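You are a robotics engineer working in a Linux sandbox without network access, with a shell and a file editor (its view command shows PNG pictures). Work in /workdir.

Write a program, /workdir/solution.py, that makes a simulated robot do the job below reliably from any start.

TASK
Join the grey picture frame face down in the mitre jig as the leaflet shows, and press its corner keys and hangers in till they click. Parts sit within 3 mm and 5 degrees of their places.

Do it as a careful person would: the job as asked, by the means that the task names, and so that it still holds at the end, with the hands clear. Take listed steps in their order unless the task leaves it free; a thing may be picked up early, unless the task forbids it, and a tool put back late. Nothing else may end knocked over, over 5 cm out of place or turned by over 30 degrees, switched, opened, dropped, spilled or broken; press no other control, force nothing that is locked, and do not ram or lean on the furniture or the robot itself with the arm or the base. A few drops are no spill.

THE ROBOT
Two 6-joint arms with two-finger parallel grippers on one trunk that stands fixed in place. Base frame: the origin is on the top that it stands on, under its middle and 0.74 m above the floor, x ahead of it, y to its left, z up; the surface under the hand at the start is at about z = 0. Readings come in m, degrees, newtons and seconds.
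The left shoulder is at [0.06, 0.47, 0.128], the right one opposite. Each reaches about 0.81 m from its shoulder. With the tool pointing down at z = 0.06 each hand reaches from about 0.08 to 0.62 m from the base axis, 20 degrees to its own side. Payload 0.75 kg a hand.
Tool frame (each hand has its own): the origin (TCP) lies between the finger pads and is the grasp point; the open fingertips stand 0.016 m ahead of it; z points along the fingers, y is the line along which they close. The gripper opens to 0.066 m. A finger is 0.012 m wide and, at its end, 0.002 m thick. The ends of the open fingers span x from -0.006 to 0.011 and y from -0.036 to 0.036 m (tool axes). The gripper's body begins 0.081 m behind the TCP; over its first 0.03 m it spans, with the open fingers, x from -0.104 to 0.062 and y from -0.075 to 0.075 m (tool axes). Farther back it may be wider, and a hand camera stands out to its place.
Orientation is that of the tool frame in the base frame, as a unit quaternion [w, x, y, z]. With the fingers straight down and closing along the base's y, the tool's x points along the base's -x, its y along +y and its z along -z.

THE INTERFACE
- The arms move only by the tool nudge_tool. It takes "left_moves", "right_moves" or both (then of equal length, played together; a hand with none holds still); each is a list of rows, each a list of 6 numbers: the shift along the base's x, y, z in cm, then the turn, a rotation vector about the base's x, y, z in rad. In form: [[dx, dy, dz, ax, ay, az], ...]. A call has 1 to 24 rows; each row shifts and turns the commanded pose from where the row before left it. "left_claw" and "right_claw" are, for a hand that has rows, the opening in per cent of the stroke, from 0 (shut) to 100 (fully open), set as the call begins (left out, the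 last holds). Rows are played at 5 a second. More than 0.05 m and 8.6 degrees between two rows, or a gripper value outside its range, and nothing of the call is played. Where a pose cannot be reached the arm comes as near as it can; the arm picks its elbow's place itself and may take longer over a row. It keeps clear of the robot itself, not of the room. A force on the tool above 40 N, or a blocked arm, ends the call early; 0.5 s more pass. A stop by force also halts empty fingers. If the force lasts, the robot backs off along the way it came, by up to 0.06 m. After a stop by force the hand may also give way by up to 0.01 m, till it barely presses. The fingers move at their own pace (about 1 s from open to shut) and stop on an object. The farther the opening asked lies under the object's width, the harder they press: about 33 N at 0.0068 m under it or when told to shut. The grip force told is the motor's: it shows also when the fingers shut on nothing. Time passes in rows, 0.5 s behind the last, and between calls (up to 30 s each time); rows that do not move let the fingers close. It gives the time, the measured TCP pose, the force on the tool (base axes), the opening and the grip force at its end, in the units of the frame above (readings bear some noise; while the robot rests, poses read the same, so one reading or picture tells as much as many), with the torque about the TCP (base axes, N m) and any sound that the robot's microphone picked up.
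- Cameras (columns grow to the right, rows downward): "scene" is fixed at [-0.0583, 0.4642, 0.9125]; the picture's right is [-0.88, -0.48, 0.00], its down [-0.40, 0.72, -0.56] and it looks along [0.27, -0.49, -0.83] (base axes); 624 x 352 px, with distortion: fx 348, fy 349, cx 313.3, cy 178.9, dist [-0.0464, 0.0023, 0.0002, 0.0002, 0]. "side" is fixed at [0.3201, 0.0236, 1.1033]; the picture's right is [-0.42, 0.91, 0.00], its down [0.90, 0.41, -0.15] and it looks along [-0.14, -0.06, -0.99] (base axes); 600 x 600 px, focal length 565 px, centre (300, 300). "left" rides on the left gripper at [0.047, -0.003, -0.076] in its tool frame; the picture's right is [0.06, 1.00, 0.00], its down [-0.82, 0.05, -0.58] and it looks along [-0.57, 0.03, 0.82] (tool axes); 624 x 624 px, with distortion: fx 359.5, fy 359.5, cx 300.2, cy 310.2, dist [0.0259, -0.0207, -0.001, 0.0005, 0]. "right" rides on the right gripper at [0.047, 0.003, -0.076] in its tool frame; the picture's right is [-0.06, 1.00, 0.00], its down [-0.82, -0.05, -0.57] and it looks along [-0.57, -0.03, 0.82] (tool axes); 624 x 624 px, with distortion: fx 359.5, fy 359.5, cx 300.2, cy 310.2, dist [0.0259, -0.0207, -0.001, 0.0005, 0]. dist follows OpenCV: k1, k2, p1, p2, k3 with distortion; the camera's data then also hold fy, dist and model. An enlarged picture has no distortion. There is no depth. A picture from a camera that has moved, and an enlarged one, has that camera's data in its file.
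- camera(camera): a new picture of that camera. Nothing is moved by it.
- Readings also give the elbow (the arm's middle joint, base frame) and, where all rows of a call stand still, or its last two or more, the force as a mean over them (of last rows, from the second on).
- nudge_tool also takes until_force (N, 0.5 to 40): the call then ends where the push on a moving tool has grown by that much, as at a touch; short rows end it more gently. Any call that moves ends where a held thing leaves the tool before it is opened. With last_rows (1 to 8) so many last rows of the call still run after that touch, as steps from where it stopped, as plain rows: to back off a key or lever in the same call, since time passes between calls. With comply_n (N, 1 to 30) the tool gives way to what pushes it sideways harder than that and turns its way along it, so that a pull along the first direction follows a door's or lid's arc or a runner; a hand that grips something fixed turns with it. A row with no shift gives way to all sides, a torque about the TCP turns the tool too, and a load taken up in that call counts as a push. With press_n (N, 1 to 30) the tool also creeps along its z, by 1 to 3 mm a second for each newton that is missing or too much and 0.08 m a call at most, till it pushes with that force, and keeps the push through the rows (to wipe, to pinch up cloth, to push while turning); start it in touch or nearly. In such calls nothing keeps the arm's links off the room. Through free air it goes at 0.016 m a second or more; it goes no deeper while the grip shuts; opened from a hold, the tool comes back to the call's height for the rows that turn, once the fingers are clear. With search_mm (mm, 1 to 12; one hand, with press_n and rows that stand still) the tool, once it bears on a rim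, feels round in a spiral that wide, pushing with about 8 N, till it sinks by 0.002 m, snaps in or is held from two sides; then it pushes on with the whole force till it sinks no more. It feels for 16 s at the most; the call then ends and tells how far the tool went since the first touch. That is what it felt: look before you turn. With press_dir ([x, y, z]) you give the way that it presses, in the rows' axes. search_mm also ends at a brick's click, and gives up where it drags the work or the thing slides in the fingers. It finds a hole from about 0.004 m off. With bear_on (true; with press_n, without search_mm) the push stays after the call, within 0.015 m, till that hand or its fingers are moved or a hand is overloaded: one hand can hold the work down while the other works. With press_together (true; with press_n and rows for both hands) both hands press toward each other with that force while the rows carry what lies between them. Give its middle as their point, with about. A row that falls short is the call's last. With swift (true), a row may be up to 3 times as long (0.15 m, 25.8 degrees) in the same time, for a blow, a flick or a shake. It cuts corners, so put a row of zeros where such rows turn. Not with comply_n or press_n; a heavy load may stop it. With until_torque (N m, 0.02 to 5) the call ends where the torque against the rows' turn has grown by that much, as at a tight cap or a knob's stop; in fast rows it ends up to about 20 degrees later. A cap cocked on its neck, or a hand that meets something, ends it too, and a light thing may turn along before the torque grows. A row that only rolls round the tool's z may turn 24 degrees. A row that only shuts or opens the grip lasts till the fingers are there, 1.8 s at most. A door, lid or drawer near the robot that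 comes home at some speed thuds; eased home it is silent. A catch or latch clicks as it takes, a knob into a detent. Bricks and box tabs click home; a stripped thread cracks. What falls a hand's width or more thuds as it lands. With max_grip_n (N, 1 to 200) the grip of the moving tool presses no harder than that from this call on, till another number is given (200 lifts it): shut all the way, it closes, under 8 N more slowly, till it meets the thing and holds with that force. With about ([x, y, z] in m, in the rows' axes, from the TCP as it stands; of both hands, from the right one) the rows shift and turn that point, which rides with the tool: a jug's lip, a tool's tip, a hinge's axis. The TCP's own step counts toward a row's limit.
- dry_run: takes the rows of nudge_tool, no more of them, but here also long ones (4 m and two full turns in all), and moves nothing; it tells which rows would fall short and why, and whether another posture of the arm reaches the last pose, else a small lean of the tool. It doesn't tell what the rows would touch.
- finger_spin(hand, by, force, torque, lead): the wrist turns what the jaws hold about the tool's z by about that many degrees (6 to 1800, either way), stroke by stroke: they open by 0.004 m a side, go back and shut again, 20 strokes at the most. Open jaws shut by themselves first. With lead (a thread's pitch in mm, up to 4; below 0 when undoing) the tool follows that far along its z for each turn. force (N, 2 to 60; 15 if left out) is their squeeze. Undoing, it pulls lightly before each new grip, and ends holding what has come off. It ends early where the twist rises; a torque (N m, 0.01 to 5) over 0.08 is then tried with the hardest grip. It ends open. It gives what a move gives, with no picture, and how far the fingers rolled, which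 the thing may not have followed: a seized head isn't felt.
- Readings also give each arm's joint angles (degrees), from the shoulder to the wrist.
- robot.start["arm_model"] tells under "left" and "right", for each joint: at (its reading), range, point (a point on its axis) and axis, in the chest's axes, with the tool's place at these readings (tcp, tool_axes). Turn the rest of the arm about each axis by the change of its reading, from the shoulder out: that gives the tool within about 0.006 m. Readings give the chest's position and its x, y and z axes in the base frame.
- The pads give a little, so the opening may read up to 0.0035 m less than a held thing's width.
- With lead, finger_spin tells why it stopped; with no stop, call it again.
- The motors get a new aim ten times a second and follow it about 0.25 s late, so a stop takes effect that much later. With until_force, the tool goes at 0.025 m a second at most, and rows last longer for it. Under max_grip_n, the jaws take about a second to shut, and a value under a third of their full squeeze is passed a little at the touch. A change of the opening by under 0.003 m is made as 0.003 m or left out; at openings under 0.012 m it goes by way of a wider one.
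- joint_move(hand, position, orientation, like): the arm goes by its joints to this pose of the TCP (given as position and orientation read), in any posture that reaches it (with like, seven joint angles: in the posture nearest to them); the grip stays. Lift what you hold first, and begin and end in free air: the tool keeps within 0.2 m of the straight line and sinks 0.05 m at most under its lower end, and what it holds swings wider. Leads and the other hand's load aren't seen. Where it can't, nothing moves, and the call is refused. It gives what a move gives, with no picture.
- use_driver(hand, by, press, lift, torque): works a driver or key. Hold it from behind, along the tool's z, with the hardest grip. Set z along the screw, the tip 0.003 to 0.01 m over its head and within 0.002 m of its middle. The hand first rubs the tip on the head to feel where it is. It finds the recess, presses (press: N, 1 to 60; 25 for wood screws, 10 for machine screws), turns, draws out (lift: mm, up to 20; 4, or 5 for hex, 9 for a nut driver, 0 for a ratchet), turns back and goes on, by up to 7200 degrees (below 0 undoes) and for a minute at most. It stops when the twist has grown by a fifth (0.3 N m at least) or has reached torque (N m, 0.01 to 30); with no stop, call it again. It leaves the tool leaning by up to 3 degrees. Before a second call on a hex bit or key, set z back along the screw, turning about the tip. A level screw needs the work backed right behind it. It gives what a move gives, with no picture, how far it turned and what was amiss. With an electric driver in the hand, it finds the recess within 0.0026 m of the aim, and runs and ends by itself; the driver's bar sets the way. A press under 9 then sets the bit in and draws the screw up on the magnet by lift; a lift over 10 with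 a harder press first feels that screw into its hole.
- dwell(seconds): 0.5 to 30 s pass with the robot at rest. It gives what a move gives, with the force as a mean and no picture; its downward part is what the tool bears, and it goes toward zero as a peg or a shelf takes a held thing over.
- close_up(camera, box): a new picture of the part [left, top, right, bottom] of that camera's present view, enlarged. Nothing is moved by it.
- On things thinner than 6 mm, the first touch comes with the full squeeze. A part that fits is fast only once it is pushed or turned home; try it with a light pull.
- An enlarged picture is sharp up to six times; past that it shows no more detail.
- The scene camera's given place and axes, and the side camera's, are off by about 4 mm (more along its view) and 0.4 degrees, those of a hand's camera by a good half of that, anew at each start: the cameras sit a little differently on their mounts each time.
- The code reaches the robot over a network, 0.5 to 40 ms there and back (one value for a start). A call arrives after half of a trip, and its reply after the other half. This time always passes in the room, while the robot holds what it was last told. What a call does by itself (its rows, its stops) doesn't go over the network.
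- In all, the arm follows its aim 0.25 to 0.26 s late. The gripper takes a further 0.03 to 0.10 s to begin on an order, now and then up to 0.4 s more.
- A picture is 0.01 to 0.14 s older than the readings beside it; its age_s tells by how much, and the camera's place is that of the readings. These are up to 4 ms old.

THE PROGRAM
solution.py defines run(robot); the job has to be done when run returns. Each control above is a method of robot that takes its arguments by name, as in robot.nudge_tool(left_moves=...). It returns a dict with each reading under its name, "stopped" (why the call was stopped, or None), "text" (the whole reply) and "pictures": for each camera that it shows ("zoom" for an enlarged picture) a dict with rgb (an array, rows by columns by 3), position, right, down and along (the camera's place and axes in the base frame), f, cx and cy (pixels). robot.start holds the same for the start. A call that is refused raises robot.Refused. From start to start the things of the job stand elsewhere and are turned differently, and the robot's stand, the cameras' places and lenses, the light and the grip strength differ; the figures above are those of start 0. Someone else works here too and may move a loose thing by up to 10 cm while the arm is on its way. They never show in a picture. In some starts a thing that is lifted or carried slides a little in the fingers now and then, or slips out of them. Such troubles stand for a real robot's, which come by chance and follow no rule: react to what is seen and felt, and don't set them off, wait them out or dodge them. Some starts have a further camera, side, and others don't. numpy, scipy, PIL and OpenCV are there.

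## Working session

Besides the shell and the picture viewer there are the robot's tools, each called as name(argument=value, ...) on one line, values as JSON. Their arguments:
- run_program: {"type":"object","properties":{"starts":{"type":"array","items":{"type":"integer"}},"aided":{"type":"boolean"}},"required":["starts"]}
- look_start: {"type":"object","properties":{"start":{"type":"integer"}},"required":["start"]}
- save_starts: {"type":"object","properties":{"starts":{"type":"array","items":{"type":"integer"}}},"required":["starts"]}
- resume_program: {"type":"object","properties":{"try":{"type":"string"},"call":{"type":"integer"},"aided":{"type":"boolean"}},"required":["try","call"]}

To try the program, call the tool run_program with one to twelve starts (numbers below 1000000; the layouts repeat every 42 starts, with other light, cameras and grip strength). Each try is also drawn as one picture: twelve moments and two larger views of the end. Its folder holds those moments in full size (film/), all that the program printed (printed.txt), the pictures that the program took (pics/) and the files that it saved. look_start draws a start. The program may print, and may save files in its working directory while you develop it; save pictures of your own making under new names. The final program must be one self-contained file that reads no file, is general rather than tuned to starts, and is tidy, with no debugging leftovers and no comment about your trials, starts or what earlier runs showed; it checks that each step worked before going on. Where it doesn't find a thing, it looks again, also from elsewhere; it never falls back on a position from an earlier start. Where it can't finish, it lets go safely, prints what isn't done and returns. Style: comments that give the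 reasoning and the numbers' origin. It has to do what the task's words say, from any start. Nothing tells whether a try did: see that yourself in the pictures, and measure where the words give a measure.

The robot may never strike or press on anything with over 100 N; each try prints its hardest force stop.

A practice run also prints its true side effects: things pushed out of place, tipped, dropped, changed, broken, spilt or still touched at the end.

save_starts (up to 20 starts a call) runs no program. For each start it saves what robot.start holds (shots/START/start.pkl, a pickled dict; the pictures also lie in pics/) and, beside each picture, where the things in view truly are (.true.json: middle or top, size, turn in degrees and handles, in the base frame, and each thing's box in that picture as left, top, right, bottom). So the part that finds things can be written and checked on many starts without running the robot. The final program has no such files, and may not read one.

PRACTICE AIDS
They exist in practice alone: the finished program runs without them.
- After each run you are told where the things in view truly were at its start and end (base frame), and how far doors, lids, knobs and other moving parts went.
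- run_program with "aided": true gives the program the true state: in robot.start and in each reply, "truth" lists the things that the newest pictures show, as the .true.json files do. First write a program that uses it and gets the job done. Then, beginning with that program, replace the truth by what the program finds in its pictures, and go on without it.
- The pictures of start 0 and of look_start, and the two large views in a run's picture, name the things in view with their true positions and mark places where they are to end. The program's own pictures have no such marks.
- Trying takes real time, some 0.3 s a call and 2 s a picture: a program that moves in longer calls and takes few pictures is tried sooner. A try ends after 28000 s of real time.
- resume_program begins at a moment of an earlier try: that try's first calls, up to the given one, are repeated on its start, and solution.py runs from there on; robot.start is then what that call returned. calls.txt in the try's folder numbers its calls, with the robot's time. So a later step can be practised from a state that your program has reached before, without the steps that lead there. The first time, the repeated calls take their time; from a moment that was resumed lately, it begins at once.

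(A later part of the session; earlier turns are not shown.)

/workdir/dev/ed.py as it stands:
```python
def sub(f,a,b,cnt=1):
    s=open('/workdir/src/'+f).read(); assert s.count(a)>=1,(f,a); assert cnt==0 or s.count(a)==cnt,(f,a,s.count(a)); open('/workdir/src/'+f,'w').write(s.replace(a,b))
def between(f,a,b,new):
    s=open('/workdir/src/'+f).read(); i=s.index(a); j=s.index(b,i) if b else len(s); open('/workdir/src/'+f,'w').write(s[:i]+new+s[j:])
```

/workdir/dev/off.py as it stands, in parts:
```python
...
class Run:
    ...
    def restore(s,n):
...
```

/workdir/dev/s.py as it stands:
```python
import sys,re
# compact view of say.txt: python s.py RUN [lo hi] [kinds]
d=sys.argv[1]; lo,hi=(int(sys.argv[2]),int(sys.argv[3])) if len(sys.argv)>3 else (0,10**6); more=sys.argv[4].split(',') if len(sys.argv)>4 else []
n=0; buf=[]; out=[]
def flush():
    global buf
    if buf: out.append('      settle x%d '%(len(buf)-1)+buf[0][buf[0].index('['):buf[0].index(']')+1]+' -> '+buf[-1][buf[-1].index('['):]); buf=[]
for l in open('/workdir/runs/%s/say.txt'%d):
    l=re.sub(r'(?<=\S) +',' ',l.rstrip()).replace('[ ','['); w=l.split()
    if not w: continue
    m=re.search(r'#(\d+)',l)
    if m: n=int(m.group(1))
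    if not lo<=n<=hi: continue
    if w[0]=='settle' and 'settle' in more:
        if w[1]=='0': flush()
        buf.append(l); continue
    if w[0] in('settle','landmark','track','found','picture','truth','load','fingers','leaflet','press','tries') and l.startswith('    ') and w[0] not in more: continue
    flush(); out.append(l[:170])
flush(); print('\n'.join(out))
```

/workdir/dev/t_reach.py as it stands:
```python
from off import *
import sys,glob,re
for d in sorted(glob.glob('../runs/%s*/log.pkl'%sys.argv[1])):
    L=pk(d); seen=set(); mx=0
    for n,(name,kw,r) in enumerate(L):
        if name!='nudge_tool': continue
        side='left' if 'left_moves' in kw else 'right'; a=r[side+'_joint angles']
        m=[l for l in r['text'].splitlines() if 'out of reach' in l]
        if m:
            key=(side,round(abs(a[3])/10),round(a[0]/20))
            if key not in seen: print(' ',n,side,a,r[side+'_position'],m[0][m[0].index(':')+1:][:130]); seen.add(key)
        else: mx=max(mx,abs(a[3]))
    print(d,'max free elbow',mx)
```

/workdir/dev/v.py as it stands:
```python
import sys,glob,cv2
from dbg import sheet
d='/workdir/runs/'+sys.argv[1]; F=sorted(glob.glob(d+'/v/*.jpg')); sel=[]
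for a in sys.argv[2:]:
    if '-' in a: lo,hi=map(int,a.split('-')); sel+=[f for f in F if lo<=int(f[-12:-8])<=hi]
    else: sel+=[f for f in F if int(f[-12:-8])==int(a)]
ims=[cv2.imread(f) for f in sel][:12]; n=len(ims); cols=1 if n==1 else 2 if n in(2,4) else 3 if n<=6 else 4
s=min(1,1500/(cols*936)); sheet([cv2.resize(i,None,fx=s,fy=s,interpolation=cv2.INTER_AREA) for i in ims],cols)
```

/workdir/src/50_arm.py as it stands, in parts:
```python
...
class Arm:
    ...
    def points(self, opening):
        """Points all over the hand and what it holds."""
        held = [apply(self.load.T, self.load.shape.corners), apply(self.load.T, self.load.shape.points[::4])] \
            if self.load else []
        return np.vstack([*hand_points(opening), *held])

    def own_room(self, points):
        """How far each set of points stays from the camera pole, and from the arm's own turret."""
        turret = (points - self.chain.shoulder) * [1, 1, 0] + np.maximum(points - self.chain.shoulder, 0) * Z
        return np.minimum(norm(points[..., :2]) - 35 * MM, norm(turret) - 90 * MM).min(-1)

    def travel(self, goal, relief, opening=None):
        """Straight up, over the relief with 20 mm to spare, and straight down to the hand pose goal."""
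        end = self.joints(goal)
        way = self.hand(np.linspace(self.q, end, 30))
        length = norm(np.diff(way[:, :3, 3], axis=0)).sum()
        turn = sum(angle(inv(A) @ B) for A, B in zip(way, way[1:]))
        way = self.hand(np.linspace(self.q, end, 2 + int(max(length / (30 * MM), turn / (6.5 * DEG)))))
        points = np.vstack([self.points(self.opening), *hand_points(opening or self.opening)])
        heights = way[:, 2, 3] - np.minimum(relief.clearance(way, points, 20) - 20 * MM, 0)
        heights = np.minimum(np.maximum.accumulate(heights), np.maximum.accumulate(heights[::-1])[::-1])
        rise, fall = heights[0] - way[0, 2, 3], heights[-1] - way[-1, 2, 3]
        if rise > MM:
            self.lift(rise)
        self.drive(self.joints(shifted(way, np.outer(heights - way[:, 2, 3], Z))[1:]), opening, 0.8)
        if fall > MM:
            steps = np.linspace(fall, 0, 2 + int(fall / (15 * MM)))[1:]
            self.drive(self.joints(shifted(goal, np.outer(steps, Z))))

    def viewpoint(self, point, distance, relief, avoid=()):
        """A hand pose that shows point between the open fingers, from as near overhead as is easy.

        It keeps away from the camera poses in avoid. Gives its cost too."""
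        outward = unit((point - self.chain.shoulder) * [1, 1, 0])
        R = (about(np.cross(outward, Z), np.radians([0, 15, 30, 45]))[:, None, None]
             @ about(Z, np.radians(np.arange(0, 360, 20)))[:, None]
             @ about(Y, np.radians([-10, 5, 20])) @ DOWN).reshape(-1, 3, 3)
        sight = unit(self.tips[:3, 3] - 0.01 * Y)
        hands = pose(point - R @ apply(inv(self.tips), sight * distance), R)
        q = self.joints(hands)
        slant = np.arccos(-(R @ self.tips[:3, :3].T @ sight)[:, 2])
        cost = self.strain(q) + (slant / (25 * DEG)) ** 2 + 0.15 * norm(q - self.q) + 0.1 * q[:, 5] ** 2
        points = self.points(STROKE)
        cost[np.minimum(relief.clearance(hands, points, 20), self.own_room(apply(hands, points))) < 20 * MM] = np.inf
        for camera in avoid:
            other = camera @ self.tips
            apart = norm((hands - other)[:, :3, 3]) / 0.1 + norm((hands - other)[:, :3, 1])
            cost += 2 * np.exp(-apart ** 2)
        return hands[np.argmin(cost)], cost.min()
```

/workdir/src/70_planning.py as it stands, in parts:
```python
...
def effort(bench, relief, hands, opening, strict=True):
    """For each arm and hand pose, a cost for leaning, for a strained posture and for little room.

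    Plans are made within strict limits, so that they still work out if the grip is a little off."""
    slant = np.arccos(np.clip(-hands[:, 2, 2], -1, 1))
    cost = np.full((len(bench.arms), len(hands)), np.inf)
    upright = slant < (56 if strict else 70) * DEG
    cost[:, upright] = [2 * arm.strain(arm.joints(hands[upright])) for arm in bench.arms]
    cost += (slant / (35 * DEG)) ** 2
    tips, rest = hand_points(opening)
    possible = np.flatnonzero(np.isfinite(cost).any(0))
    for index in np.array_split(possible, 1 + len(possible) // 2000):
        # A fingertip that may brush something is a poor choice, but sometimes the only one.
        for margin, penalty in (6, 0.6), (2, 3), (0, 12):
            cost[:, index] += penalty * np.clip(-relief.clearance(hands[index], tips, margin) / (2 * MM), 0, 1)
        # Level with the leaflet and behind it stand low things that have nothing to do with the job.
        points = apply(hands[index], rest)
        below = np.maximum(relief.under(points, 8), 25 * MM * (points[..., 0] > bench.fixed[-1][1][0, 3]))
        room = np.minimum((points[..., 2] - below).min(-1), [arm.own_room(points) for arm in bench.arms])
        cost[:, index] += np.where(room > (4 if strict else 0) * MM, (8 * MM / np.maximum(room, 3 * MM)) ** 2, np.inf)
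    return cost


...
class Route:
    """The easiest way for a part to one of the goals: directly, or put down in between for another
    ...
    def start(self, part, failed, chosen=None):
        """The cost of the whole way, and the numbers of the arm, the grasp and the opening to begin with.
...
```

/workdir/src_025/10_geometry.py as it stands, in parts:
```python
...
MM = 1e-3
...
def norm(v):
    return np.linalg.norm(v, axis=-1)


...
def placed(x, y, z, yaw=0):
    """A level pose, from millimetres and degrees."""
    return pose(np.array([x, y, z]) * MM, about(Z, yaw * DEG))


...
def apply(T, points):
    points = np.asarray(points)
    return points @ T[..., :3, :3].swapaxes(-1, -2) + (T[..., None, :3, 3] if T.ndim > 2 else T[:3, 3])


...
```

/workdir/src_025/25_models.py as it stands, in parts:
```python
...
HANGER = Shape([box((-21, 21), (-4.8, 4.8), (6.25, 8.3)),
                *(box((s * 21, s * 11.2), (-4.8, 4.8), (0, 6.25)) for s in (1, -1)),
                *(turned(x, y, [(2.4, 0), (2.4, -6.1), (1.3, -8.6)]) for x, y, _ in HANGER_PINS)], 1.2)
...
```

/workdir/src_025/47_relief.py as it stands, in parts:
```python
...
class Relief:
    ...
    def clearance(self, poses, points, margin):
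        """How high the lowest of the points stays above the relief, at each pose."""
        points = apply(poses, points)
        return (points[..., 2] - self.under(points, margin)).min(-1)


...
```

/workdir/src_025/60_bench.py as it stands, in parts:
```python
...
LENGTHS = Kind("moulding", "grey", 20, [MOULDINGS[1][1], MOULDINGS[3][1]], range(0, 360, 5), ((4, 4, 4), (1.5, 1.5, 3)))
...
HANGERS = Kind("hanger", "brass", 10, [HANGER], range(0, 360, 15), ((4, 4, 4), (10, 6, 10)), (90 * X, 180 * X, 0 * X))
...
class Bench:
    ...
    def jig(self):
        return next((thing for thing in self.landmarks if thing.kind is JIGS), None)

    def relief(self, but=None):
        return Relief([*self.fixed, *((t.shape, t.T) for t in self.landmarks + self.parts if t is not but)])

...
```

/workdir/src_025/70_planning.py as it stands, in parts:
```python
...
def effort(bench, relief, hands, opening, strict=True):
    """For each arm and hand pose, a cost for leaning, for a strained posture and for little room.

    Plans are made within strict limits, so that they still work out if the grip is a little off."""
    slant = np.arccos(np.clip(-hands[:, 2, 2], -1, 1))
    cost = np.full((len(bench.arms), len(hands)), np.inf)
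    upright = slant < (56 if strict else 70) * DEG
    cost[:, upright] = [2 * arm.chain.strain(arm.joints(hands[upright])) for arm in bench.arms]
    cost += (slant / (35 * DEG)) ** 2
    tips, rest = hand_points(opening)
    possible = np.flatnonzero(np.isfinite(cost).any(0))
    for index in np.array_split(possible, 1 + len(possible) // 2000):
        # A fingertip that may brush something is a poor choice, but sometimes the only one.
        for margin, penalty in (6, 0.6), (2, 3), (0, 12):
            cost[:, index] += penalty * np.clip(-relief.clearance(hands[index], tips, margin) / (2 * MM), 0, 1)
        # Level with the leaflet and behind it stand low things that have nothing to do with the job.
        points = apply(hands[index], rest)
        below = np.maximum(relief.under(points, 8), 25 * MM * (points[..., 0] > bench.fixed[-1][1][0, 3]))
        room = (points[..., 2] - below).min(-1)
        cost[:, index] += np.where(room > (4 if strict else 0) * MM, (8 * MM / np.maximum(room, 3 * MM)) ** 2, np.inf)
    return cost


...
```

```bash
cd /workdir/dev; python - <<'E'
from ed import *
between('50_arm.py','    def own_room(','    def travel(','''    def crowding(self, points):
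        """A cost for each set of the hand's points near the camera pole or the arm's own turret. The robot
        stops them some 15 mm from the one's axis and 85 mm from the other's."""
        turret = (points - self.chain.shoulder) * [1, 1, 0] + np.maximum(points - self.chain.shoulder, 0) * Z
        room = np.minimum(norm(points[..., :2]) - 15 * MM, norm(turret) - 85 * MM).min(-1)
        return np.clip(8 - room / (2.5 * MM), 0, 20)

''')
sub('50_arm.py','''        cost[np.minimum(relief.clearance(hands, points, 20), self.own_room(apply(hands, points))) < 20 * MM] = np.inf
''','''        cost += np.where(relief.clearance(hands, points, 20) < 20 * MM, np.inf, self.crowding(apply(hands, points)))
''')
sub('70_planning.py','''        room = np.minimum((points[..., 2] - below).min(-1), [arm.own_room(points) for arm in bench.arms])
''','''        room = (points[..., 2] - below).min(-1)
        cost[:, index] += [arm.crowding(points[:, ::2]) for arm in bench.arms]
''')
E
cd ..; python build.py e_job; cd dev; python - <<'E'
from off import *
import time
r=Run('025_start6'); b,arm=r.restore(300)
for a in b.arms: a.tips=arm.tips if a is arm else a.tips
for p in b.parts:
    if p.anchor is not None and p.kind is not LENGTHS: p.home=True
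t=time.time(); goals=[b.jig.T@placed(x,y,34,yaw+k) for x,y,yaw in((79,0,90),(0,109,0)) for k in(0,180)]
R=Route(b,HANGERS,HANGER,goals); print(time.time()-t,len(R.places))
for p in b.parts:
    if p.kind is HANGERS: print(p.middle/MM,R.start(p,[]))
E
```

```text
1823 lines
1.6877944469451904 832
[ 318.6 -204.6    7.9] (np.float64(5.5771219151337), (np.int64(1), np.int64(21), np.int64(0)))
[ 252.4 -411.3    8.4] (np.float64(8.339491417867308), (np.int64(1), np.int64(34), np.int64(0)))
```

run_program(starts=[8,9,10,11,12,13], aided=true)

```text
start 8: the program ran to its end; ended at 563 s after 350 calls; force stops 0; side effects: none; picture: runs/026_start8/film.png
truly, at the start (base frame, m): plain long moulding middle [0.293, 0.257, 0.016], turned -6.0 degrees; plain short moulding middle [0.28, 0.398, 0.016], turned -174.0 degrees; drilled long moulding middle [0.3, 0.317, 0.016], turned -6.0 degrees; drilled short moulding middle [0.232, 0.19, 0.016], turned -10.0 degrees; corner key middle [0.443, -0.397, 0.012], turned 61.0 degrees; corner key middle [0.298, -0.325, 0.016], turned 112.0 degrees; corner key middle [0.337, -0.256, 0.017], turned -96.0 degrees; corner key middle [0.288, -0.432, 0.009], turned -33.0 degrees; bridge hanger middle [0.221, -0.379, 0.011], turned -1.0 degrees; bridge hanger middle [0.395, -0.325, 0.011], turned 1.0 degrees; mitre jig middle [0.29, -0.03, 0.014], turned -90.0 degrees; fittings board middle [0.323, -0.312, 0.009], turned -96.0 degrees; joining leaflet middle [0.579, -0.052, 0.133], turned -89.0 degrees; moulding board middle [0.296, 0.287, 0.003], turned -96.0 degrees; lantern plinth middle [0.587, -0.489, 0.012], turned -89.0 degrees
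truly, at the end (base frame, m): plain long moulding middle [0.214, -0.03, 0.024], turned -90.0 degrees; plain short moulding middle [0.291, -0.136, 0.024], turned 0.0 degrees; drilled long moulding middle [0.367, -0.031, 0.024], turned 90.0 degrees; drilled short moulding middle [0.291, 0.075, 0.024], turned -180.0 degrees; corner key middle [0.357, -0.127, 0.035], turned 91.0 degrees; corner key middle [0.357, 0.066, 0.034], turned 179.0 degrees; corner key middle [0.225, -0.127, 0.035], turned 1.0 degrees; corner key middle [0.224, 0.066, 0.034], turned -91.0 degrees; bridge hanger middle [0.291, 0.078, 0.035], turned 2.0 degrees; bridge hanger middle [0.37, -0.031, 0.035], turned 90.0 degrees; fittings board middle [0.322, -0.313, 0.009], turned -96.0 degrees; moulding board middle [0.296, 0.287, 0.003], turned -96.0 degrees; lantern plinth middle [0.587, -0.489, 0.012], turned -89.0 degrees
Setback: the corner key is not where it was
The frame is joined; all keys and hangers are in.

start 9: the program ran to its end; ended at 1432 s after 721 calls; force stops 1, the hardest at 53 N; side effects: none; picture: runs/026_start9/film.png
truly, at the start (base frame, m): plain long moulding middle [0.3, 0.254, 0.016], turned 0.0 degrees; plain short moulding middle [0.282, 0.382, 0.016], turned 8.0 degrees; drilled long moulding middle [0.301, 0.314, 0.016], turned 0.0 degrees; drilled short moulding middle [0.286, 0.162, 0.016], turned 178.0 degrees; corner key middle [0.269, -0.256, 0.015], turned -50.0 degrees; corner key middle [0.221, -0.412, 0.012], turned -60.0 degrees; corner key middle [0.365, -0.219, 0.016], turned -111.0 degrees; corner key middle [0.317, -0.347, 0.017], turned -90.0 degrees; bridge hanger middle [0.258, -0.305, 0.011], turned -176.0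 degrees; bridge hanger middle [0.415, -0.299, 0.011], turned 92.0 degrees; fittings board middle [0.31, -0.31, 0.009], turned -90.0 degrees; moulding board middle [0.3, 0.284, 0.003], turned -90.0 degrees; mitre jig middle [0.29, -0.03, 0.014], turned -90.0 degrees; joining leaflet middle [0.562, -0.064, 0.133], turned -90.0 degrees; lantern plinth middle [0.572, -0.533, 0.012], turned -100.0 degrees
truly, at the end (base frame, m): plain long moulding middle [0.214, -0.03, 0.024], turned -90.0 degrees; plain short moulding middle [0.29, -0.136, 0.024], turned 0.0 degrees; drilled long moulding middle [0.366, -0.03, 0.024], turned 90.0 degrees; drilled short moulding middle [0.289, 0.075, 0.024], turned -180.0 degrees; corner key middle [0.357, -0.127, 0.034], turned 91.0 degrees; corner key middle [0.356, 0.066, 0.034], turned -179.0 degrees; corner key middle [0.223, 0.066, 0.034], turned -91.0 degrees; corner key middle [0.223, -0.127, 0.034], turned -1.0 degrees; bridge hanger middle [0.369, -0.03, 0.035], turned 90.0 degrees; bridge hanger middle [0.289, 0.079, 0.035], turned 1.0 degrees; fittings board middle [0.309, -0.311, 0.009], turned -90.0 degrees; moulding board middle [0.3, 0.284, 0.003], turned -90.0 degrees; lantern plinth middle [0.572, -0.533, 0.012], turned -100.0 degrees
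Setback: the corner key does not lie as it seemed
Setback: the far hanger does not find its holes
Setback: the right arm was stopped in row 6 (right hand): the force on the tool passed its limit at 53 N (the readings are from after the stop); the commanded pose is now the measured one
Setback: no moulding that is needed can be found
Setback: no moulding that is needed can be found
Setback: no moulding that is needed can be found
Setback: no moulding that is needed can be found
Not done: drilled short moulding

start 10: the program ran to its end; ended at 551 s after 347 calls; force stops 0; side effects: none; picture: runs/026_start10/film.png
truly, at the start (base frame, m): plain long moulding middle [0.286, 0.267, 0.016], turned -10.0 degrees; plain short moulding middle [0.391, 0.388, 0.016], turned 9.0 degrees; drilled long moulding middle [0.297, 0.326, 0.016], turned -10.0 degrees; drilled short moulding middle [0.276, 0.208, 0.016], turned -10.0 degrees; corner key middle [0.218, -0.289, 0.015], turned 64.0 degrees; corner key middle [0.29, -0.42, 0.009], turned -158.0 degrees; corner key middle [0.215, -0.198, 0.012], turned -99.0 degrees; corner key middle [0.318, -0.347, 0.017], turned -90.0 degrees; bridge hanger middle [0.393, -0.421, 0.009], turned 113.0 degrees; bridge hanger middle [0.379, -0.274, 0.011], turned -60.0 degrees; mitre jig middle [0.29, -0.03, 0.014], turned -90.0 degrees; fittings board middle [0.31, -0.31, 0.009], turned -90.0 degrees; joining leaflet middle [0.58, 0.035, 0.133], turned -89.0 degrees; moulding board middle [0.292, 0.296, 0.003], turned -100.0 degrees; lantern plinth middle [0.607, -0.544, 0.012], turned -85.0 degrees
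truly, at the end (base frame, m): plain long moulding middle [0.214, -0.03, 0.024], turned -90.0 degrees; plain short moulding middle [0.291, -0.136, 0.024], turned 0.0 degrees; drilled long moulding middle [0.366, -0.03, 0.024], turned 90.0 degrees; drilled short moulding middle [0.289, 0.076, 0.024], turned -180.0 degrees; corner key middle [0.356, 0.066, 0.034], turned -179.0 degrees; corner key middle [0.357, -0.126, 0.034], turned 91.0 degrees; corner key middle [0.223, 0.066, 0.035], turned -90.0 degrees; corner key middle [0.224, -0.126, 0.034], turned 0.0 degrees; bridge hanger middle [0.369, -0.03, 0.035], turned 90.0 degrees; bridge hanger middle [0.289, 0.079, 0.035], turned 0.0 degrees; fittings board middle [0.31, -0.31, 0.009], turned -90.0 degrees; moulding board middle [0.292, 0.296, 0.003], turned -100.0 degrees; lantern plinth middle [0.607, -0.544, 0.012], turned -85.0 degrees
The frame is joined; all keys and hangers are in.

start 11: the program ran to its end; ended at 528 s after 337 calls; force stops 0; side effects: none; picture: runs/026_start11/film.png
truly, at the start (base frame, m): plain long moulding middle [0.302, 0.252, 0.016], turned 8.0 degrees; plain short moulding middle [0.327, 0.384, 0.016], turned 1.0 degrees; drilled long moulding middle [0.294, 0.312, 0.016], turned 8.0 degrees; drilled short moulding middle [0.31, 0.193, 0.016], turned 8.0 degrees; corner key middle [0.238, -0.252, 0.017], turned -90.0 degrees; corner key middle [0.279, -0.401, 0.015], turned -114.0 degrees; corner key middle [0.386, -0.355, 0.016], turned -108.0 degrees; corner key middle [0.411, -0.429, 0.009], turned -9.0 degrees; bridge hanger middle [0.334, -0.218, 0.011], turned 154.0 degrees; bridge hanger middle [0.428, -0.272, 0.009], turned 60.0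 degrees; mitre jig middle [0.29, -0.03, 0.014], turned -90.0 degrees; fittings board middle [0.31, -0.31, 0.009], turned -90.0 degrees; moulding board middle [0.298, 0.282, 0.003], turned -82.0 degrees; joining leaflet middle [0.587, -0.031, 0.133], turned -90.0 degrees; lantern plinth middle [0.556, -0.51, 0.012], turned -59.0 degrees
truly, at the end (base frame, m): plain long moulding middle [0.214, -0.03, 0.024], turned -90.0 degrees; plain short moulding middle [0.29, -0.136, 0.024], turned 0.0 degrees; drilled long moulding middle [0.367, -0.031, 0.024], turned 90.0 degrees; drilled short moulding middle [0.29, 0.076, 0.024], turned -180.0 degrees; corner key middle [0.357, -0.127, 0.035], turned 90.0 degrees; corner key middle [0.224, 0.066, 0.034], turned -91.0 degrees; corner key middle [0.224, -0.126, 0.035], turned 0.0 degrees; corner key middle [0.357, 0.066, 0.034], turned -179.0 degrees; bridge hanger middle [0.37, -0.031, 0.035], turned 91.0 degrees; bridge hanger middle [0.29, 0.079, 0.035], turned 0.0 degrees; fittings board middle [0.309, -0.31, 0.009], turned -90.0 degrees; moulding board middle [0.298, 0.282, 0.003], turned -82.0 degrees; lantern plinth middle [0.556, -0.51, 0.012], turned -59.0 degrees
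The frame is joined; all keys and hangers are in.

start 12: the program ran to its end; ended at 584 s after 366 calls; force stops 0; side effects: none; picture: runs/026_start12/film.png
truly, at the start (base frame, m): plain long moulding middle [0.286, 0.259, 0.016], turned -4.0 degrees; plain short moulding middle [0.294, 0.379, 0.016], turned -4.0 degrees; drilled long moulding middle [0.29, 0.319, 0.016], turned -4.0 degrees; drilled short moulding middle [0.282, 0.199, 0.016], turned -4.0 degrees; corner key middle [0.251, -0.293, 0.016], turned 3.0 degrees; corner key middle [0.341, -0.32, 0.017], turned -5.0 degrees; corner key middle [0.385, -0.244, 0.017], turned 115.0 degrees; corner key middle [0.253, -0.452, 0.009], turned -108.0 degrees; bridge hanger middle [0.439, -0.311, 0.009], turned 76.0 degrees; bridge hanger middle [0.408, -0.364, 0.011], turned -94.0 degrees; mitre jig middle [0.29, -0.03, 0.014], turned -90.0 degrees; moulding board middle [0.288, 0.289, 0.003], turned -94.0 degrees; joining leaflet middle [0.568, -0.104, 0.133], turned -87.0 degrees; fittings board middle [0.31, -0.31, 0.009], turned -90.0 degrees
truly, at the end (base frame, m): plain long moulding middle [0.214, -0.03, 0.024], turned -90.0 degrees; plain short moulding middle [0.291, -0.136, 0.024], turned 0.0 degrees; drilled long moulding middle [0.367, -0.03, 0.024], turned 90.0 degrees; drilled short moulding middle [0.291, 0.076, 0.024], turned -180.0 degrees; corner key middle [0.224, 0.066, 0.034], turned -91.0 degrees; corner key middle [0.357, -0.127, 0.034], turned 91.0 degrees; corner key middle [0.224, -0.126, 0.035], turned 0.0 degrees; corner key middle [0.357, 0.066, 0.034], turned -179.0 degrees; bridge hanger middle [0.291, 0.079, 0.035], turned -179.0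 degrees; bridge hanger middle [0.37, -0.03, 0.035], turned 91.0 degrees; fittings board middle [0.31, -0.311, 0.009], turned -90.0 degrees; moulding board middle [0.288, 0.289, 0.003], turned -94.0 degrees; lantern plinth middle [0.579, -0.549, 0.012], turned -92.0 degrees
The frame is joined; all keys and hangers are in.

start 13: the program ran to its end; ended at 732 s after 448 calls; force stops 0; side effects: none; picture: runs/026_start13/film.png
truly, at the start (base frame, m): plain long moulding middle [0.308, 0.293, 0.016], turned -8.0 degrees; plain short moulding middle [0.377, 0.402, 0.016], turned 166.0 degrees; drilled long moulding middle [0.316, 0.353, 0.016], turned -8.0 degrees; drilled short moulding middle [0.3, 0.234, 0.016], turned -8.0 degrees; corner key middle [0.198, -0.22, 0.012], turned -51.0 degrees; corner key middle [0.347, -0.418, 0.012], turned -101.0 degrees; corner key middle [0.4, -0.28, 0.017], turned -52.0 degrees; corner key middle [0.285, -0.22, 0.012], turned 162.0 degrees; bridge hanger middle [0.288, -0.314, 0.011], turned -9.0 degrees; bridge hanger middle [0.438, -0.4, 0.009], turned 82.0 degrees; fittings board middle [0.31, -0.325, 0.009], turned -90.0 degrees; mitre jig middle [0.29, -0.03, 0.014], turned -90.0 degrees; joining leaflet middle [0.539, -0.06, 0.133], turned -90.0 degrees; moulding board middle [0.312, 0.323, 0.003], turned -98.0 degrees; lantern plinth middle [0.584, -0.513, 0.012], turned -81.0 degrees
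truly, at the end (base frame, m): plain long moulding middle [0.214, -0.03, 0.024], turned -90.0 degrees; plain short moulding middle [0.29, -0.136, 0.024], turned 0.0 degrees; drilled long moulding middle [0.366, -0.03, 0.024], turned 90.0 degrees; drilled short moulding middle [0.289, 0.075, 0.024], turned -180.0 degrees; corner key middle [0.223, 0.066, 0.034], turned -90.0 degrees; corner key middle [0.357, -0.126, 0.034], turned 91.0 degrees; corner key middle [0.224, -0.126, 0.034], turned 1.0 degrees; corner key middle [0.356, 0.066, 0.035], turned -179.0 degrees; bridge hanger middle [0.369, -0.03, 0.035], turned 90.0 degrees; bridge hanger middle [0.289, 0.078, 0.035], turned -180.0 degrees; moulding board middle [0.312, 0.323, 0.003], turned -98.0 degrees; fittings board middle [0.31, -0.326, 0.009], turned -89.0 degrees; lantern plinth middle [0.584, -0.513, 0.012], turned -81.0 degrees
Setback: the corner key is not where it was
Setback: the right arm can't reach that pose
Setback: the left hanger is not in its holes
The frame is joined; all keys and hangers are in.
```

```bash
cd /workdir; for s in 8 9 10 11 12 13; do echo -n "$s snaps $(grep -c "'snap'" runs/026_start$s/say.txt) thuds $(grep -c thud runs/026_start$s/say.txt); "; done; echo; python dev/s.py 026_start9 | grep -n -E "stage|seek|confirm|inserted|TROUBLE|FORGET|REFOUND|ELBOW|SHORT|  to |pick|heard" | sed -n '/far hanger/,$p' | cut -c1-160 | head -50
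```

```text
8 snaps 6 thuds 0; 9 snaps 6 thuds 0; 10 snaps 6 thuds 0; 11 snaps 6 thuds 0; 12 snaps 6 thuds 0; 13 snaps 6 thuds 0; 
92:== stage #306 t=467 wall 635 ['far hanger', 'left hanger']
93:  pick hanger [252.5 -305.2 10.5] cost 6.7 1 16 0
94:  pick hanger [252.5 -304.8 10.8] cost 5.7 1 16 0
96:  to far hanger [363.4 -28.1 34.0] [0.0 0.0 90.1] hand z [0.6 -0.0 -0.8] x 0.6
98:  seek [2.0 1.2 -6.6] [-0.3 2.4 4.4] False
99:  inserted [4.4 -0.0 2.9]
100:  seek [-0.1 -3.3 -3.1] [8.7 18.6 9.5] False
101:  inserted [7.7 9.0 5.3]
103:  seek [7.5 4.8 -5.7] [1.1 3.1 4.0] False
104:  inserted [5.6 -7.6 2.7]
105:TROUBLE the far hanger does not find its holes
106:== stage #359 t=565 wall 811 ['far hanger', 'left hanger']
107:  to far hanger [362.9 -28.4 34.0] [0.0 0.0 90.0] hand z [0.5 0.0 -0.9] x 0.5
108:  seek [-3.4 -9.1 -0.6] [-5.3 1.0 14.0] False
109:  inserted [13.8 -2.8 50.6]
111:TROUBLE the right arm was stopped in row 6 (right hand): the force on the tool passed its limit at 53 N (the readings are from after the stop); the commande
112:== stage #375 t=592 wall 873 ['far hanger', 'left hanger']
113:  to rest [123.8 -208.3 4.8] [52.4 -90.7 -90.7] hand z [0.2 -0.1 -1.0] x -0.2
115:== stage #387 t=612 wall 903 ['far hanger', 'left hanger']
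116:  pick hanger [124.4 -209.1 4.7] cost 3.9 1 21 0
117:  pick hanger [124.4 -209.3 4.9] cost 2.9 1 21 0
119:  to far hanger [363.2 -28.1 34.0] [0.0 0.0 90.0] hand z [0.8 -0.0 -0.6] x -0.8
120:      #407 {'heard': 'snap'} stopped in row 4 (right hand): it sank and bears again, or is held from two sides; the commanded pose is now the measured one
121:  seek [-1.5 -0.9 -8.7] [-1.0 9.1 3.8] True
122:  inserted [2.2 0.7 2.1]
123:  confirm far hanger True False 0.81/0.64 [1.7 0.7 0.8] True [1.7 1.0 0.9] 0.80
124:== stage #412 t=658 wall 971 ['left hanger']
125:  pick hanger [415.0 -299.0 7.8] cost 9.0 1 41 0
126:  pick hanger [408.5 -297.4 10.4] cost 8.0 1 41 0
128:  to rest [284.2 -7.9 18.8] [29.6 110.4 110.4] hand z [0.1 0.1 -1.0] x -0.2
129:  REFOUND hanger [-0.2 1.4 0.8 -25.7 -1.6 -6.5] 1.27 1.54
131:== stage #431 t=685 wall 1005 ['left hanger']
132:  pick hanger [284.8 -6.9 19.9] cost 2.8 0 13 0
133:  pick hanger [283.4 -7.8 19.5] cost 4.7 0 23 0
134:  pick hanger [283.0 -8.4 19.7] cost 4.4 0 23 0
136:  to left hanger [284.2 81.2 34.0] [0.0 0.0 0.0] hand z [0.0 -0.8 -0.6] x -0.8
137:  FORGET moulding [283.6 77.8 24.0] 0.24/0.02/0.54 True
138:      #456 {'heard': 'snap'} stopped in row 4 (left hand): it sank and bears again, or is held from two sides; the commanded pose is now the measured one
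139:  seek [0.4 -1.1 -1.6] [-1.1 2.6 0.6] True
140:  inserted [0.6 1.8 2.0]
141:  FORGET hanger [284.4 80.7 35.7] 0.74/0.58/1.00 False
142:  confirm left hanger True False 0.74/0.58 [1.4 0.6 0.3] False [0.6 1.8 2.0] 0.83
143:== stage #461 t=736 wall 1077 ['drilled short moulding']
145:  FORGET hanger [272.2 42.8 19.1] 0.40/0.14/0.61 True
151:  FORGET corner key [406.8 589.3 17.1] 0.56/0.10/1.00 True
174:TROUBLE no moulding that is needed can be found
175:== stage #529 t=918 wall 1234 ['drilled short moulding']
204:TROUBLE no moulding that is needed can be found
205:== stage #594 t=1085 wall 1390 ['drilled short moulding']
234:TROUBLE no moulding that is needed can be found
```

```bash
cd /workdir; python dev/s.py 026_start13 | grep -B4 -A1 -E "TROUBLE|SHORT" | cut -c1-160; python dev/s.py 026_start9 | grep -B4 -E "does not lie" | cut -c1-160;  python dev/s.py 026_start8 | grep -B4 -A3 -E "TROUBLE" | cut -c1-160
```

```text
  confirm far right corner key True False 0.95/0.95 [0.2 -0.2 0.4] True [0.3 -0.2 0.4] 0.95
== stage #204 t=321 wall 424 ['far left corner key', 'near left corner key']
  pick corner key [197.6 -221.5 11.5] cost 0.9 1 7 0
  FORGET corner key [197.6 -221.5 11.5] 0.59/0.77/0.63 False
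TROUBLE the corner key is not where it was
== stage #206 t=326 wall 429 ['far left corner key', 'near left corner key']
--
  pick hanger [444.7 -396.1 7.7] cost 15.9 1 86 0
  pick hanger [443.1 -394.9 8.4] cost 16.2 1 86 0
  gripped 41.2
  to rest [247.9 233.1 10.8] [-87.8 23.5 -23.5] hand z [0.4 0.7 -0.6] x -0.8
  SHORT [-59.2 401.9 -146.5] [45.3 10.5 83.1 8.2 92.5 17.2]
TROUBLE the right arm can't reach that pose
== stage #345 t=546 wall 723 ['left hanger']
--
  seek [-0.9 -0.4 -0.4] [10.5 13.2 5.8] False
  inserted [0.3 6.8 7.4]
  FORGET hanger [288.7 82.7 40.5] 0.37/0.00/0.95 True
  confirm left hanger False False 0.28/0.00 [3.1 0.1 0.5] False [0.5 6.9 7.5] 0.68
TROUBLE the left hanger is not in its holes
== stage #394 t=637 wall 891 ['left hanger']
  confirm far right corner key True False 0.84/0.94 [0.4 1.1 1.2] True [0.4 1.3 1.2] 0.85
== stage #216 t=324 wall 427 ['far left corner key', 'near left corner key']
  pick corner key [216.4 -416.2 11.9] cost 1.4 1 18 0
  pick corner key [213.6 -412.2 9.3] cost 1.7 1 18 0
TROUBLE the corner key does not lie as it seemed
      #226 {'heard': 'snap'} None
  confirm near left corner key True False 0.87/0.97 [0.9 -1.1 3.4] True [0.8 0.2 3.6] 0.88
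== stage #231 t=357 wall 488 ['far left corner key']
  pick corner key [294.0 -329.5 18.6] cost 1.9 1 18 0
TROUBLE the corner key is not where it was
== stage #235 t=372 wall 499 ['far left corner key']
  hunt corner key [294.0 -329.5 18.6] 6
  pick corner key [293.9 -323.0 15.9] cost 2.5 1 17 0
```

```bash
cd /workdir/dev; python s.py 026_start9 314 375 truth,load,picture | grep -v stage | cut -c1-150 | head -48; python v.py 026_start9 318-340; python t_reach.py 026 | cut -c1-220
```

```text
    picture #316 right tips [253.0 -300.4 35.9]
      truth LOAD bridge hanger [258.0 -306.0 36.0] -176.0 90 err [1.1 -1.1 -0.4] dyaw 0.9 tilt 90.8
  to far hanger [363.4 -28.1 34.0] [0.0 0.0 90.1] hand z [0.6 -0.0 -0.8] x 0.6
    load 0.92 105 [0.6 -0.3 4.2 -9.4 -0.2 0.1]
    picture #321 right tips [362.7 -28.1 61.1]
      truth drilled long moulding [367.0 -31.0 24.0] 90.0 0 err [-0.2 2.5 -0.6] dyaw 0.0 tilt 0.6
      truth LOAD bridge hanger [368.0 -32.0 61.0] 90.0 1 err [1.3 2.8 -0.5] dyaw 0.1 tilt 9.4
    load 0.96 74 [-0.0 -0.1 -0.3 -1.6 0.1 -0.1]
    picture #328 right tips [363.2 -27.1 45.5]
      truth drilled long moulding [367.0 -31.0 24.0] 90.0 0 err [0.0 1.0 -1.7] dyaw 0.0 tilt 0.1
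      truth LOAD bridge hanger [368.0 -31.0 46.0] 90.0 8 err [1.9 2.8 -1.5] dyaw -0.3 tilt 1.3
      #334 {} stopped in row 4 (right hand): it sank and bears again, or is held from two sides; the commanded pose is now the measured one
  seek [2.0 1.2 -6.6] [-0.3 2.4 4.4] False
    load 0.96 74 [-0.0 0.0 -0.7 -0.1 -0.1 -0.2]
    picture #335 right tips [366.3 -25.5 35.0]
      truth drilled long moulding [367.0 -30.0 25.0] 90.0 3 err [0.3 0.0 -1.5] dyaw 0.0 tilt 0.1
      truth LOAD bridge hanger [371.0 -29.0 36.0] 90.0 9 err [2.1 2.5 -2.6] dyaw 0.4 tilt 2.9
  inserted [4.4 -0.0 2.9]
    load 0.96 72 [0.1 -0.0 -0.8 -0.0 -0.2 -0.0]
    picture #337 right tips [365.8 -26.4 41.6]
      truth drilled long moulding [366.0 -31.0 24.0] 90.0 0 err [0.3 1.0 -4.6] dyaw -0.4 tilt 0.2
      truth LOAD bridge hanger [370.0 -30.0 43.0] 90.0 10 err [2.6 2.7 -3.9] dyaw 0.4 tilt 2.6
    load 0.90 74 [0.4 -0.1 1.4 -0.9 0.7 -0.2]
    picture #340 right tips [361.3 -29.7 47.4]
      truth drilled long moulding [366.0 -31.0 24.0] 90.0 0 err [0.4 -2.0 -2.3] dyaw -0.0 tilt 0.2
      truth LOAD bridge hanger [366.0 -33.0 49.0] 90.0 12 err [2.2 2.8 -2.8] dyaw -0.2 tilt 1.0
  seek [-0.1 -3.3 -3.1] [8.7 18.6 9.5] False
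    load 0.84 76 [0.1 -1.2 2.6 0.3 -1.5 0.3]
    picture #345 right tips [364.0 -35.0 39.4]
      truth drilled long moulding [366.0 -31.0 24.0] 90.0 0 err [0.0 2.7 -1.9] dyaw 0.2 tilt 0.1
      truth LOAD bridge hanger [367.0 -39.0 42.0] 92.0 27 err [4.9 3.6 -1.0] dyaw -0.7 tilt 5.2
  inserted [7.7 9.0 5.3]
    load 0.84 73 [-0.3 1.0 -6.8 -0.3 0.1 0.8]
    picture #347 right tips [360.4 -39.4 39.3]
      truth drilled long moulding [366.0 -31.0 24.0] 90.0 0 err [0.2 -1.0 -2.1] dyaw 0.2 tilt 0.3
      truth LOAD bridge hanger [363.0 -43.0 42.0] 91.0 28 err [4.5 3.3 -8.0] dyaw 0.3 tilt 4.3
    load 0.85 81 [-0.2 -0.9 -8.7 -0.7 0.0 0.2]
    picture #351 right tips [357.3 -36.1 39.6]
      truth drilled long moulding [366.0 -29.0 24.0] 90.0 0 err [0.8 1.2 -1.7] dyaw 0.1 tilt 0.3
      truth LOAD bridge hanger [360.0 -39.0 42.0] 89.0 30 err [5.0 1.9 -16.5] dyaw 0.8 tilt 0.7
      #355 {} stopped in row 4 (right hand): it sank and bears again, or is held from two sides; the commanded pose is now the measured one
  seek [7.5 4.8 -5.7] [1.1 3.1 4.0] False
    load 0.78 70 [0.1 -0.9 4.3 -0.2 1.0 0.5]
    picture #356 right tips [366.3 -29.1 34.7]
      truth drilled long moulding [367.0 -29.0 24.0] 90.0 0 err [-0.1 -2.0 -1.2] dyaw 0.0 tilt 0.1
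      truth LOAD bridge hanger [367.0 -32.0 40.0] 89.0 53 err [8.3 2.4 -14.9] dyaw 0.8 tilt 2.7
  inserted [5.6 -7.6 2.7]
    load 0.79 80 [0.2 0.1 1.1 0.5 0.7 -0.2]
../runs/026_start10/log.pkl max free elbow 152.8
../runs/026_start11/log.pkl max free elbow 152.0
../runs/026_start12/log.pkl max free elbow 141.8
  344 right [19.8, 37.8, 0.0, 37.8, -2.0, 125.4, 16.5] [0.4856, -0.3234, 0.2168]  row 8 (row 8: joint 5 at its end (1 is at the shoulder); short by 0.015 m and 1.0 degrees)
../runs/026_start13/log.pkl max free elbow 143.1
../runs/026_start8/log.pkl max free elbow 150.3
../runs/026_start9/log.pkl max free elbow 151.5
```

View /workdir/dev/m.png

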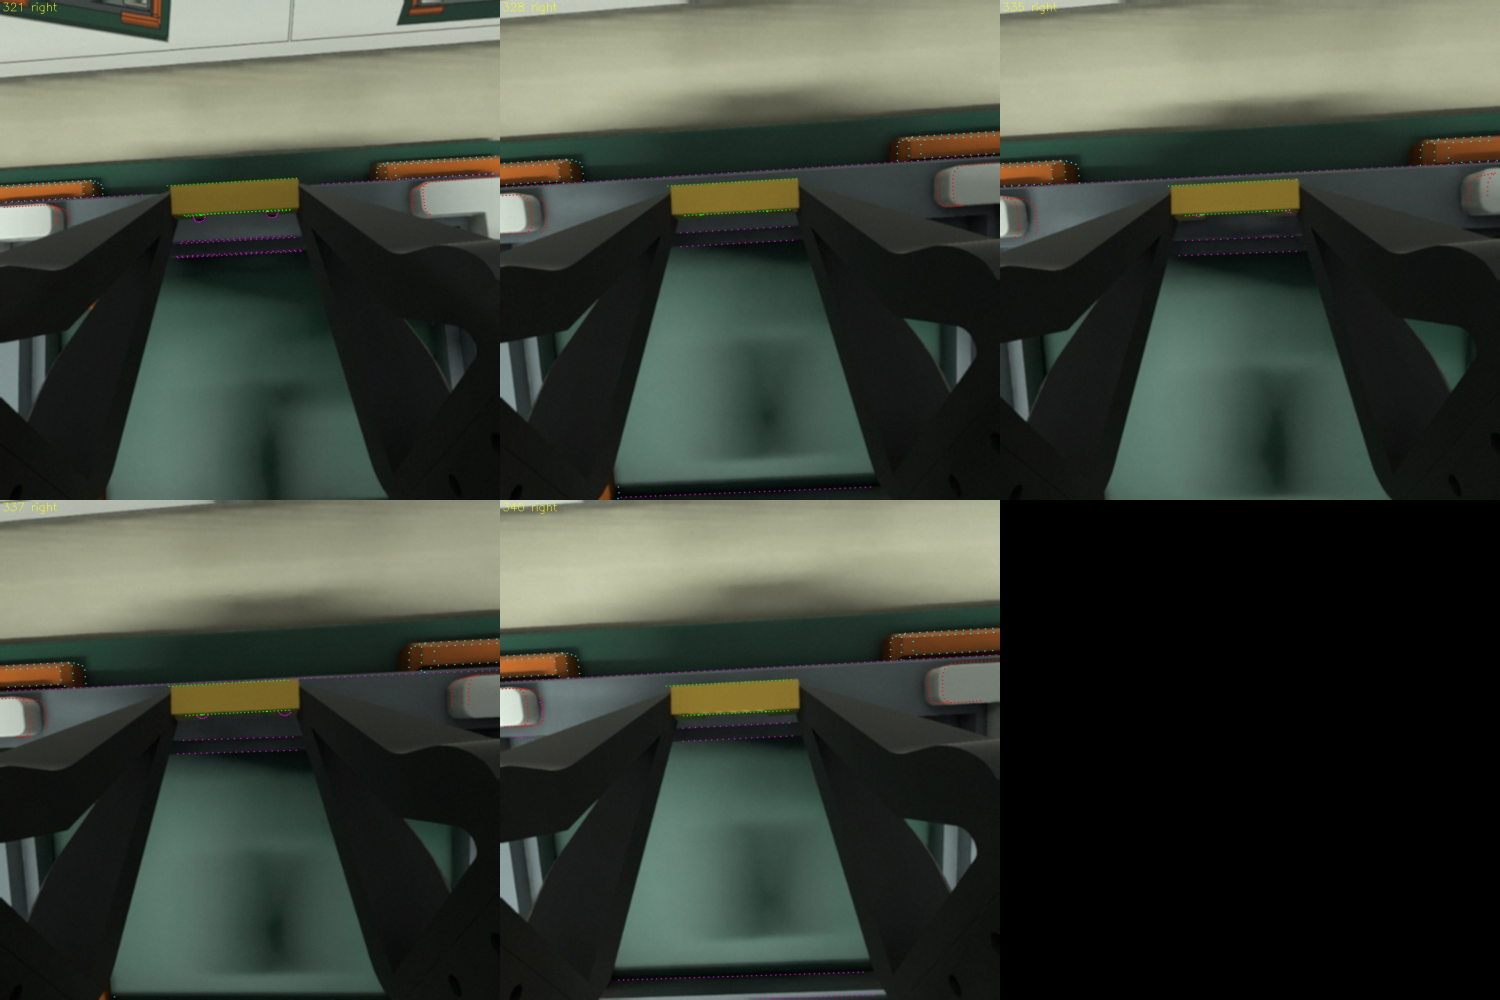

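```bash
cd /workdir/dev; python s.py 026_start13 345 394 truth,load,picture,settle,landmark,track | grep -v "board 0.00" | sed -n '/to left hanger/,$p' | cut -c1-150 | head -48; python v.py 026_start13 378-394
```

```text
  to left hanger [289.3 82.5 34.0] [0.0 0.0 0.6] hand z [0.0 0.8 -0.6] x -0.8
    load 0.89 165 [-0.0 -0.1 -0.0 0.2 -0.1 -0.3]
    landmark jig 0.87 36 0 [0.4 -0.6 -0.4 -0.1 0.1 -0.1]
    landmark board 0.83 209 0 [-0.6 0.8 0.6 0.1 0.2 0.1]
    track moulding A [289.7 79.4 24.0] 0.83/0.43/0.43 [-0.4 -0.1 -0.4 0.1 -0.0 -0.1]
    picture #367 right tips [289.1 86.5 64.6]
      truth drilled short moulding [290.0 76.0 24.0] 180.0 0 err [-0.8 0.1 -0.4] dyaw 0.6 tilt 0.1
      truth LOAD bridge hanger [289.0 82.0 61.0] 179.0 1 err [-0.6 -0.3 -0.2] dyaw 1.4 tilt 0.7
      settle x2 [0.7 -2.7 -15.3 -0.5 0.5 0.2] -> [0.7 0.1 1.0 0.1 0.3 -0.1] 0.7 [-0.5 -2.5 2.6]
    load 0.88 165 [-0.0 -0.1 0.1 0.5 0.0 0.1]
    landmark jig 0.88 92 0 [0.5 -0.6 -0.5 0.1 0.1 0.1]
    landmark board 0.81 150 0 [0.1 0.2 -0.1 0.1 0.1 -0.0]
    track moulding A [289.7 79.3 24.0] 0.86/0.36/0.44 [-0.2 -0.2 -0.1 0.0 0.1 -0.2]
    picture #370 right tips [289.0 84.1 48.4]
      truth drilled short moulding [290.0 76.0 24.0] 180.0 0 err [-0.9 0.2 -0.1] dyaw 0.4 tilt 0.1
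      truth LOAD bridge hanger [289.0 80.0 45.0] 180.0 2 err [-0.7 -0.7 -0.3] dyaw 0.8 tilt 0.5
      settle x5 [0.7 -0.1 -0.5 -0.3 0.3 -0.4] -> [-0.1 0.2 0.5 -0.2 -0.3 -0.3] 1.8 [-4.1 -6.6 3.2]
      settle x1 [-0.1 0.2 -4.0 -0.2 -0.3 -0.3] -> [-0.3 -1.1 -2.1 -0.1 1.2 0.3] 0.0 [2.9 2.4 4.3]
      #377 {} stopped in row 4 (right hand): it sank and bears again, or is held from two sides; the commanded pose is now the measured one
  seek [1.0 5.5 -6.7] [-2.3 -1.9 1.1] False
    load 0.61 130 [-0.4 -1.3 1.8 -0.7 3.2 0.3]
    landmark jig 0.90 82 0 [0.1 -0.1 -0.2 0.2 0.0 0.0]
    landmark board 0.91 20 0 [-0.2 0.0 0.4 0.0 0.1 0.0]
    track moulding A [289.7 79.3 24.0] 0.79/0.15/0.40 [-0.4 -0.4 -0.1 0.0 0.1 -0.0]
    picture #378 right tips [291.1 90.7 38.7]
      truth drilled short moulding [290.0 76.0 24.0] -180.0 0 err [-0.8 0.4 -0.1] dyaw 0.6 tilt 0.1
      truth LOAD bridge hanger [291.0 82.0 38.0] 179.0 28 err [-1.1 2.6 -1.4] dyaw 0.6 tilt 3.5
  inserted [5.2 2.8 3.6]
    load 0.65 152 [0.3 -5.0 2.5 3.5 0.6 1.5]
    landmark jig 0.91 81 0 [0.1 -0.2 -0.3 0.0 0.1 -0.0]
    landmark board 0.84 28 0 [-0.3 -0.3 -0.5 0.1 -0.0 0.0]
    track moulding A [289.7 79.3 24.0] 0.83/0.22/0.45 [0.3 0.3 -0.1 0.1 -0.1 -0.0]
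    picture #380 right tips [289.4 89.5 42.4]
      truth drilled short moulding [290.0 76.0 24.0] 180.0 0 err [-1.4 -0.3 -0.1] dyaw 0.6 tilt 0.1
      truth LOAD bridge hanger [289.0 81.0 42.0] 179.0 29 err [-0.4 -2.6 0.6] dyaw 2.6 tilt 5.8
      settle x2 [-0.1 0.6 3.0 -5.0 -2.9 -0.8] -> [0.2 0.7 0.5 0.2 0.6 -0.0] 2.3 [-0.7 -1.3 -7.6]
    load 0.62 152 [-0.1 -0.5 0.0 1.5 -0.3 -0.4]
    landmark jig 0.88 86 0 [0.4 -0.1 -0.4 0.1 0.0 0.0]
    landmark board 0.81 137 0 [0.4 0.4 -0.2 -0.0 0.0 -0.0]
    track moulding A [289.7 79.2 24.0] 0.81/0.31/0.52 [0.3 0.6 -0.1 0.1 0.0 -0.0]
    picture #383 right tips [289.1 88.9 44.4]
      truth drilled short moulding [290.0 75.0 24.0] 180.0 0 err [-1.5 0.4 -0.1] dyaw 0.6 tilt 0.1
      truth LOAD bridge hanger [289.0 80.0 45.0] 178.0 34 err [-1.0 -2.6 0.5] dyaw 2.3 tilt 1.6
      settle x3 [0.5 1.0 -1.3 -1.3 0.9 0.3] -> [-0.3 0.3 1.2 0.2 -0.3 -0.1] 1.0 [-3.6 -4.3 2.9]
      settle x1 [-0.3 0.3 -3.3 0.2 -0.3 -0.1] -> [-0.7 0.3 -1.8 -0.2 0.7 0.4] 0.0 [3.2 3.1 4.4]
  seek [-0.9 -0.4 -0.4] [10.5 13.2 5.8] False
    load 0.61 135 [0.0 1.7 -0.3 -7.9 -2.3 0.6]
    landmark jig 0.90 87 0 [0.3 -0.3 0.0 0.1 0.0 0.1]
```

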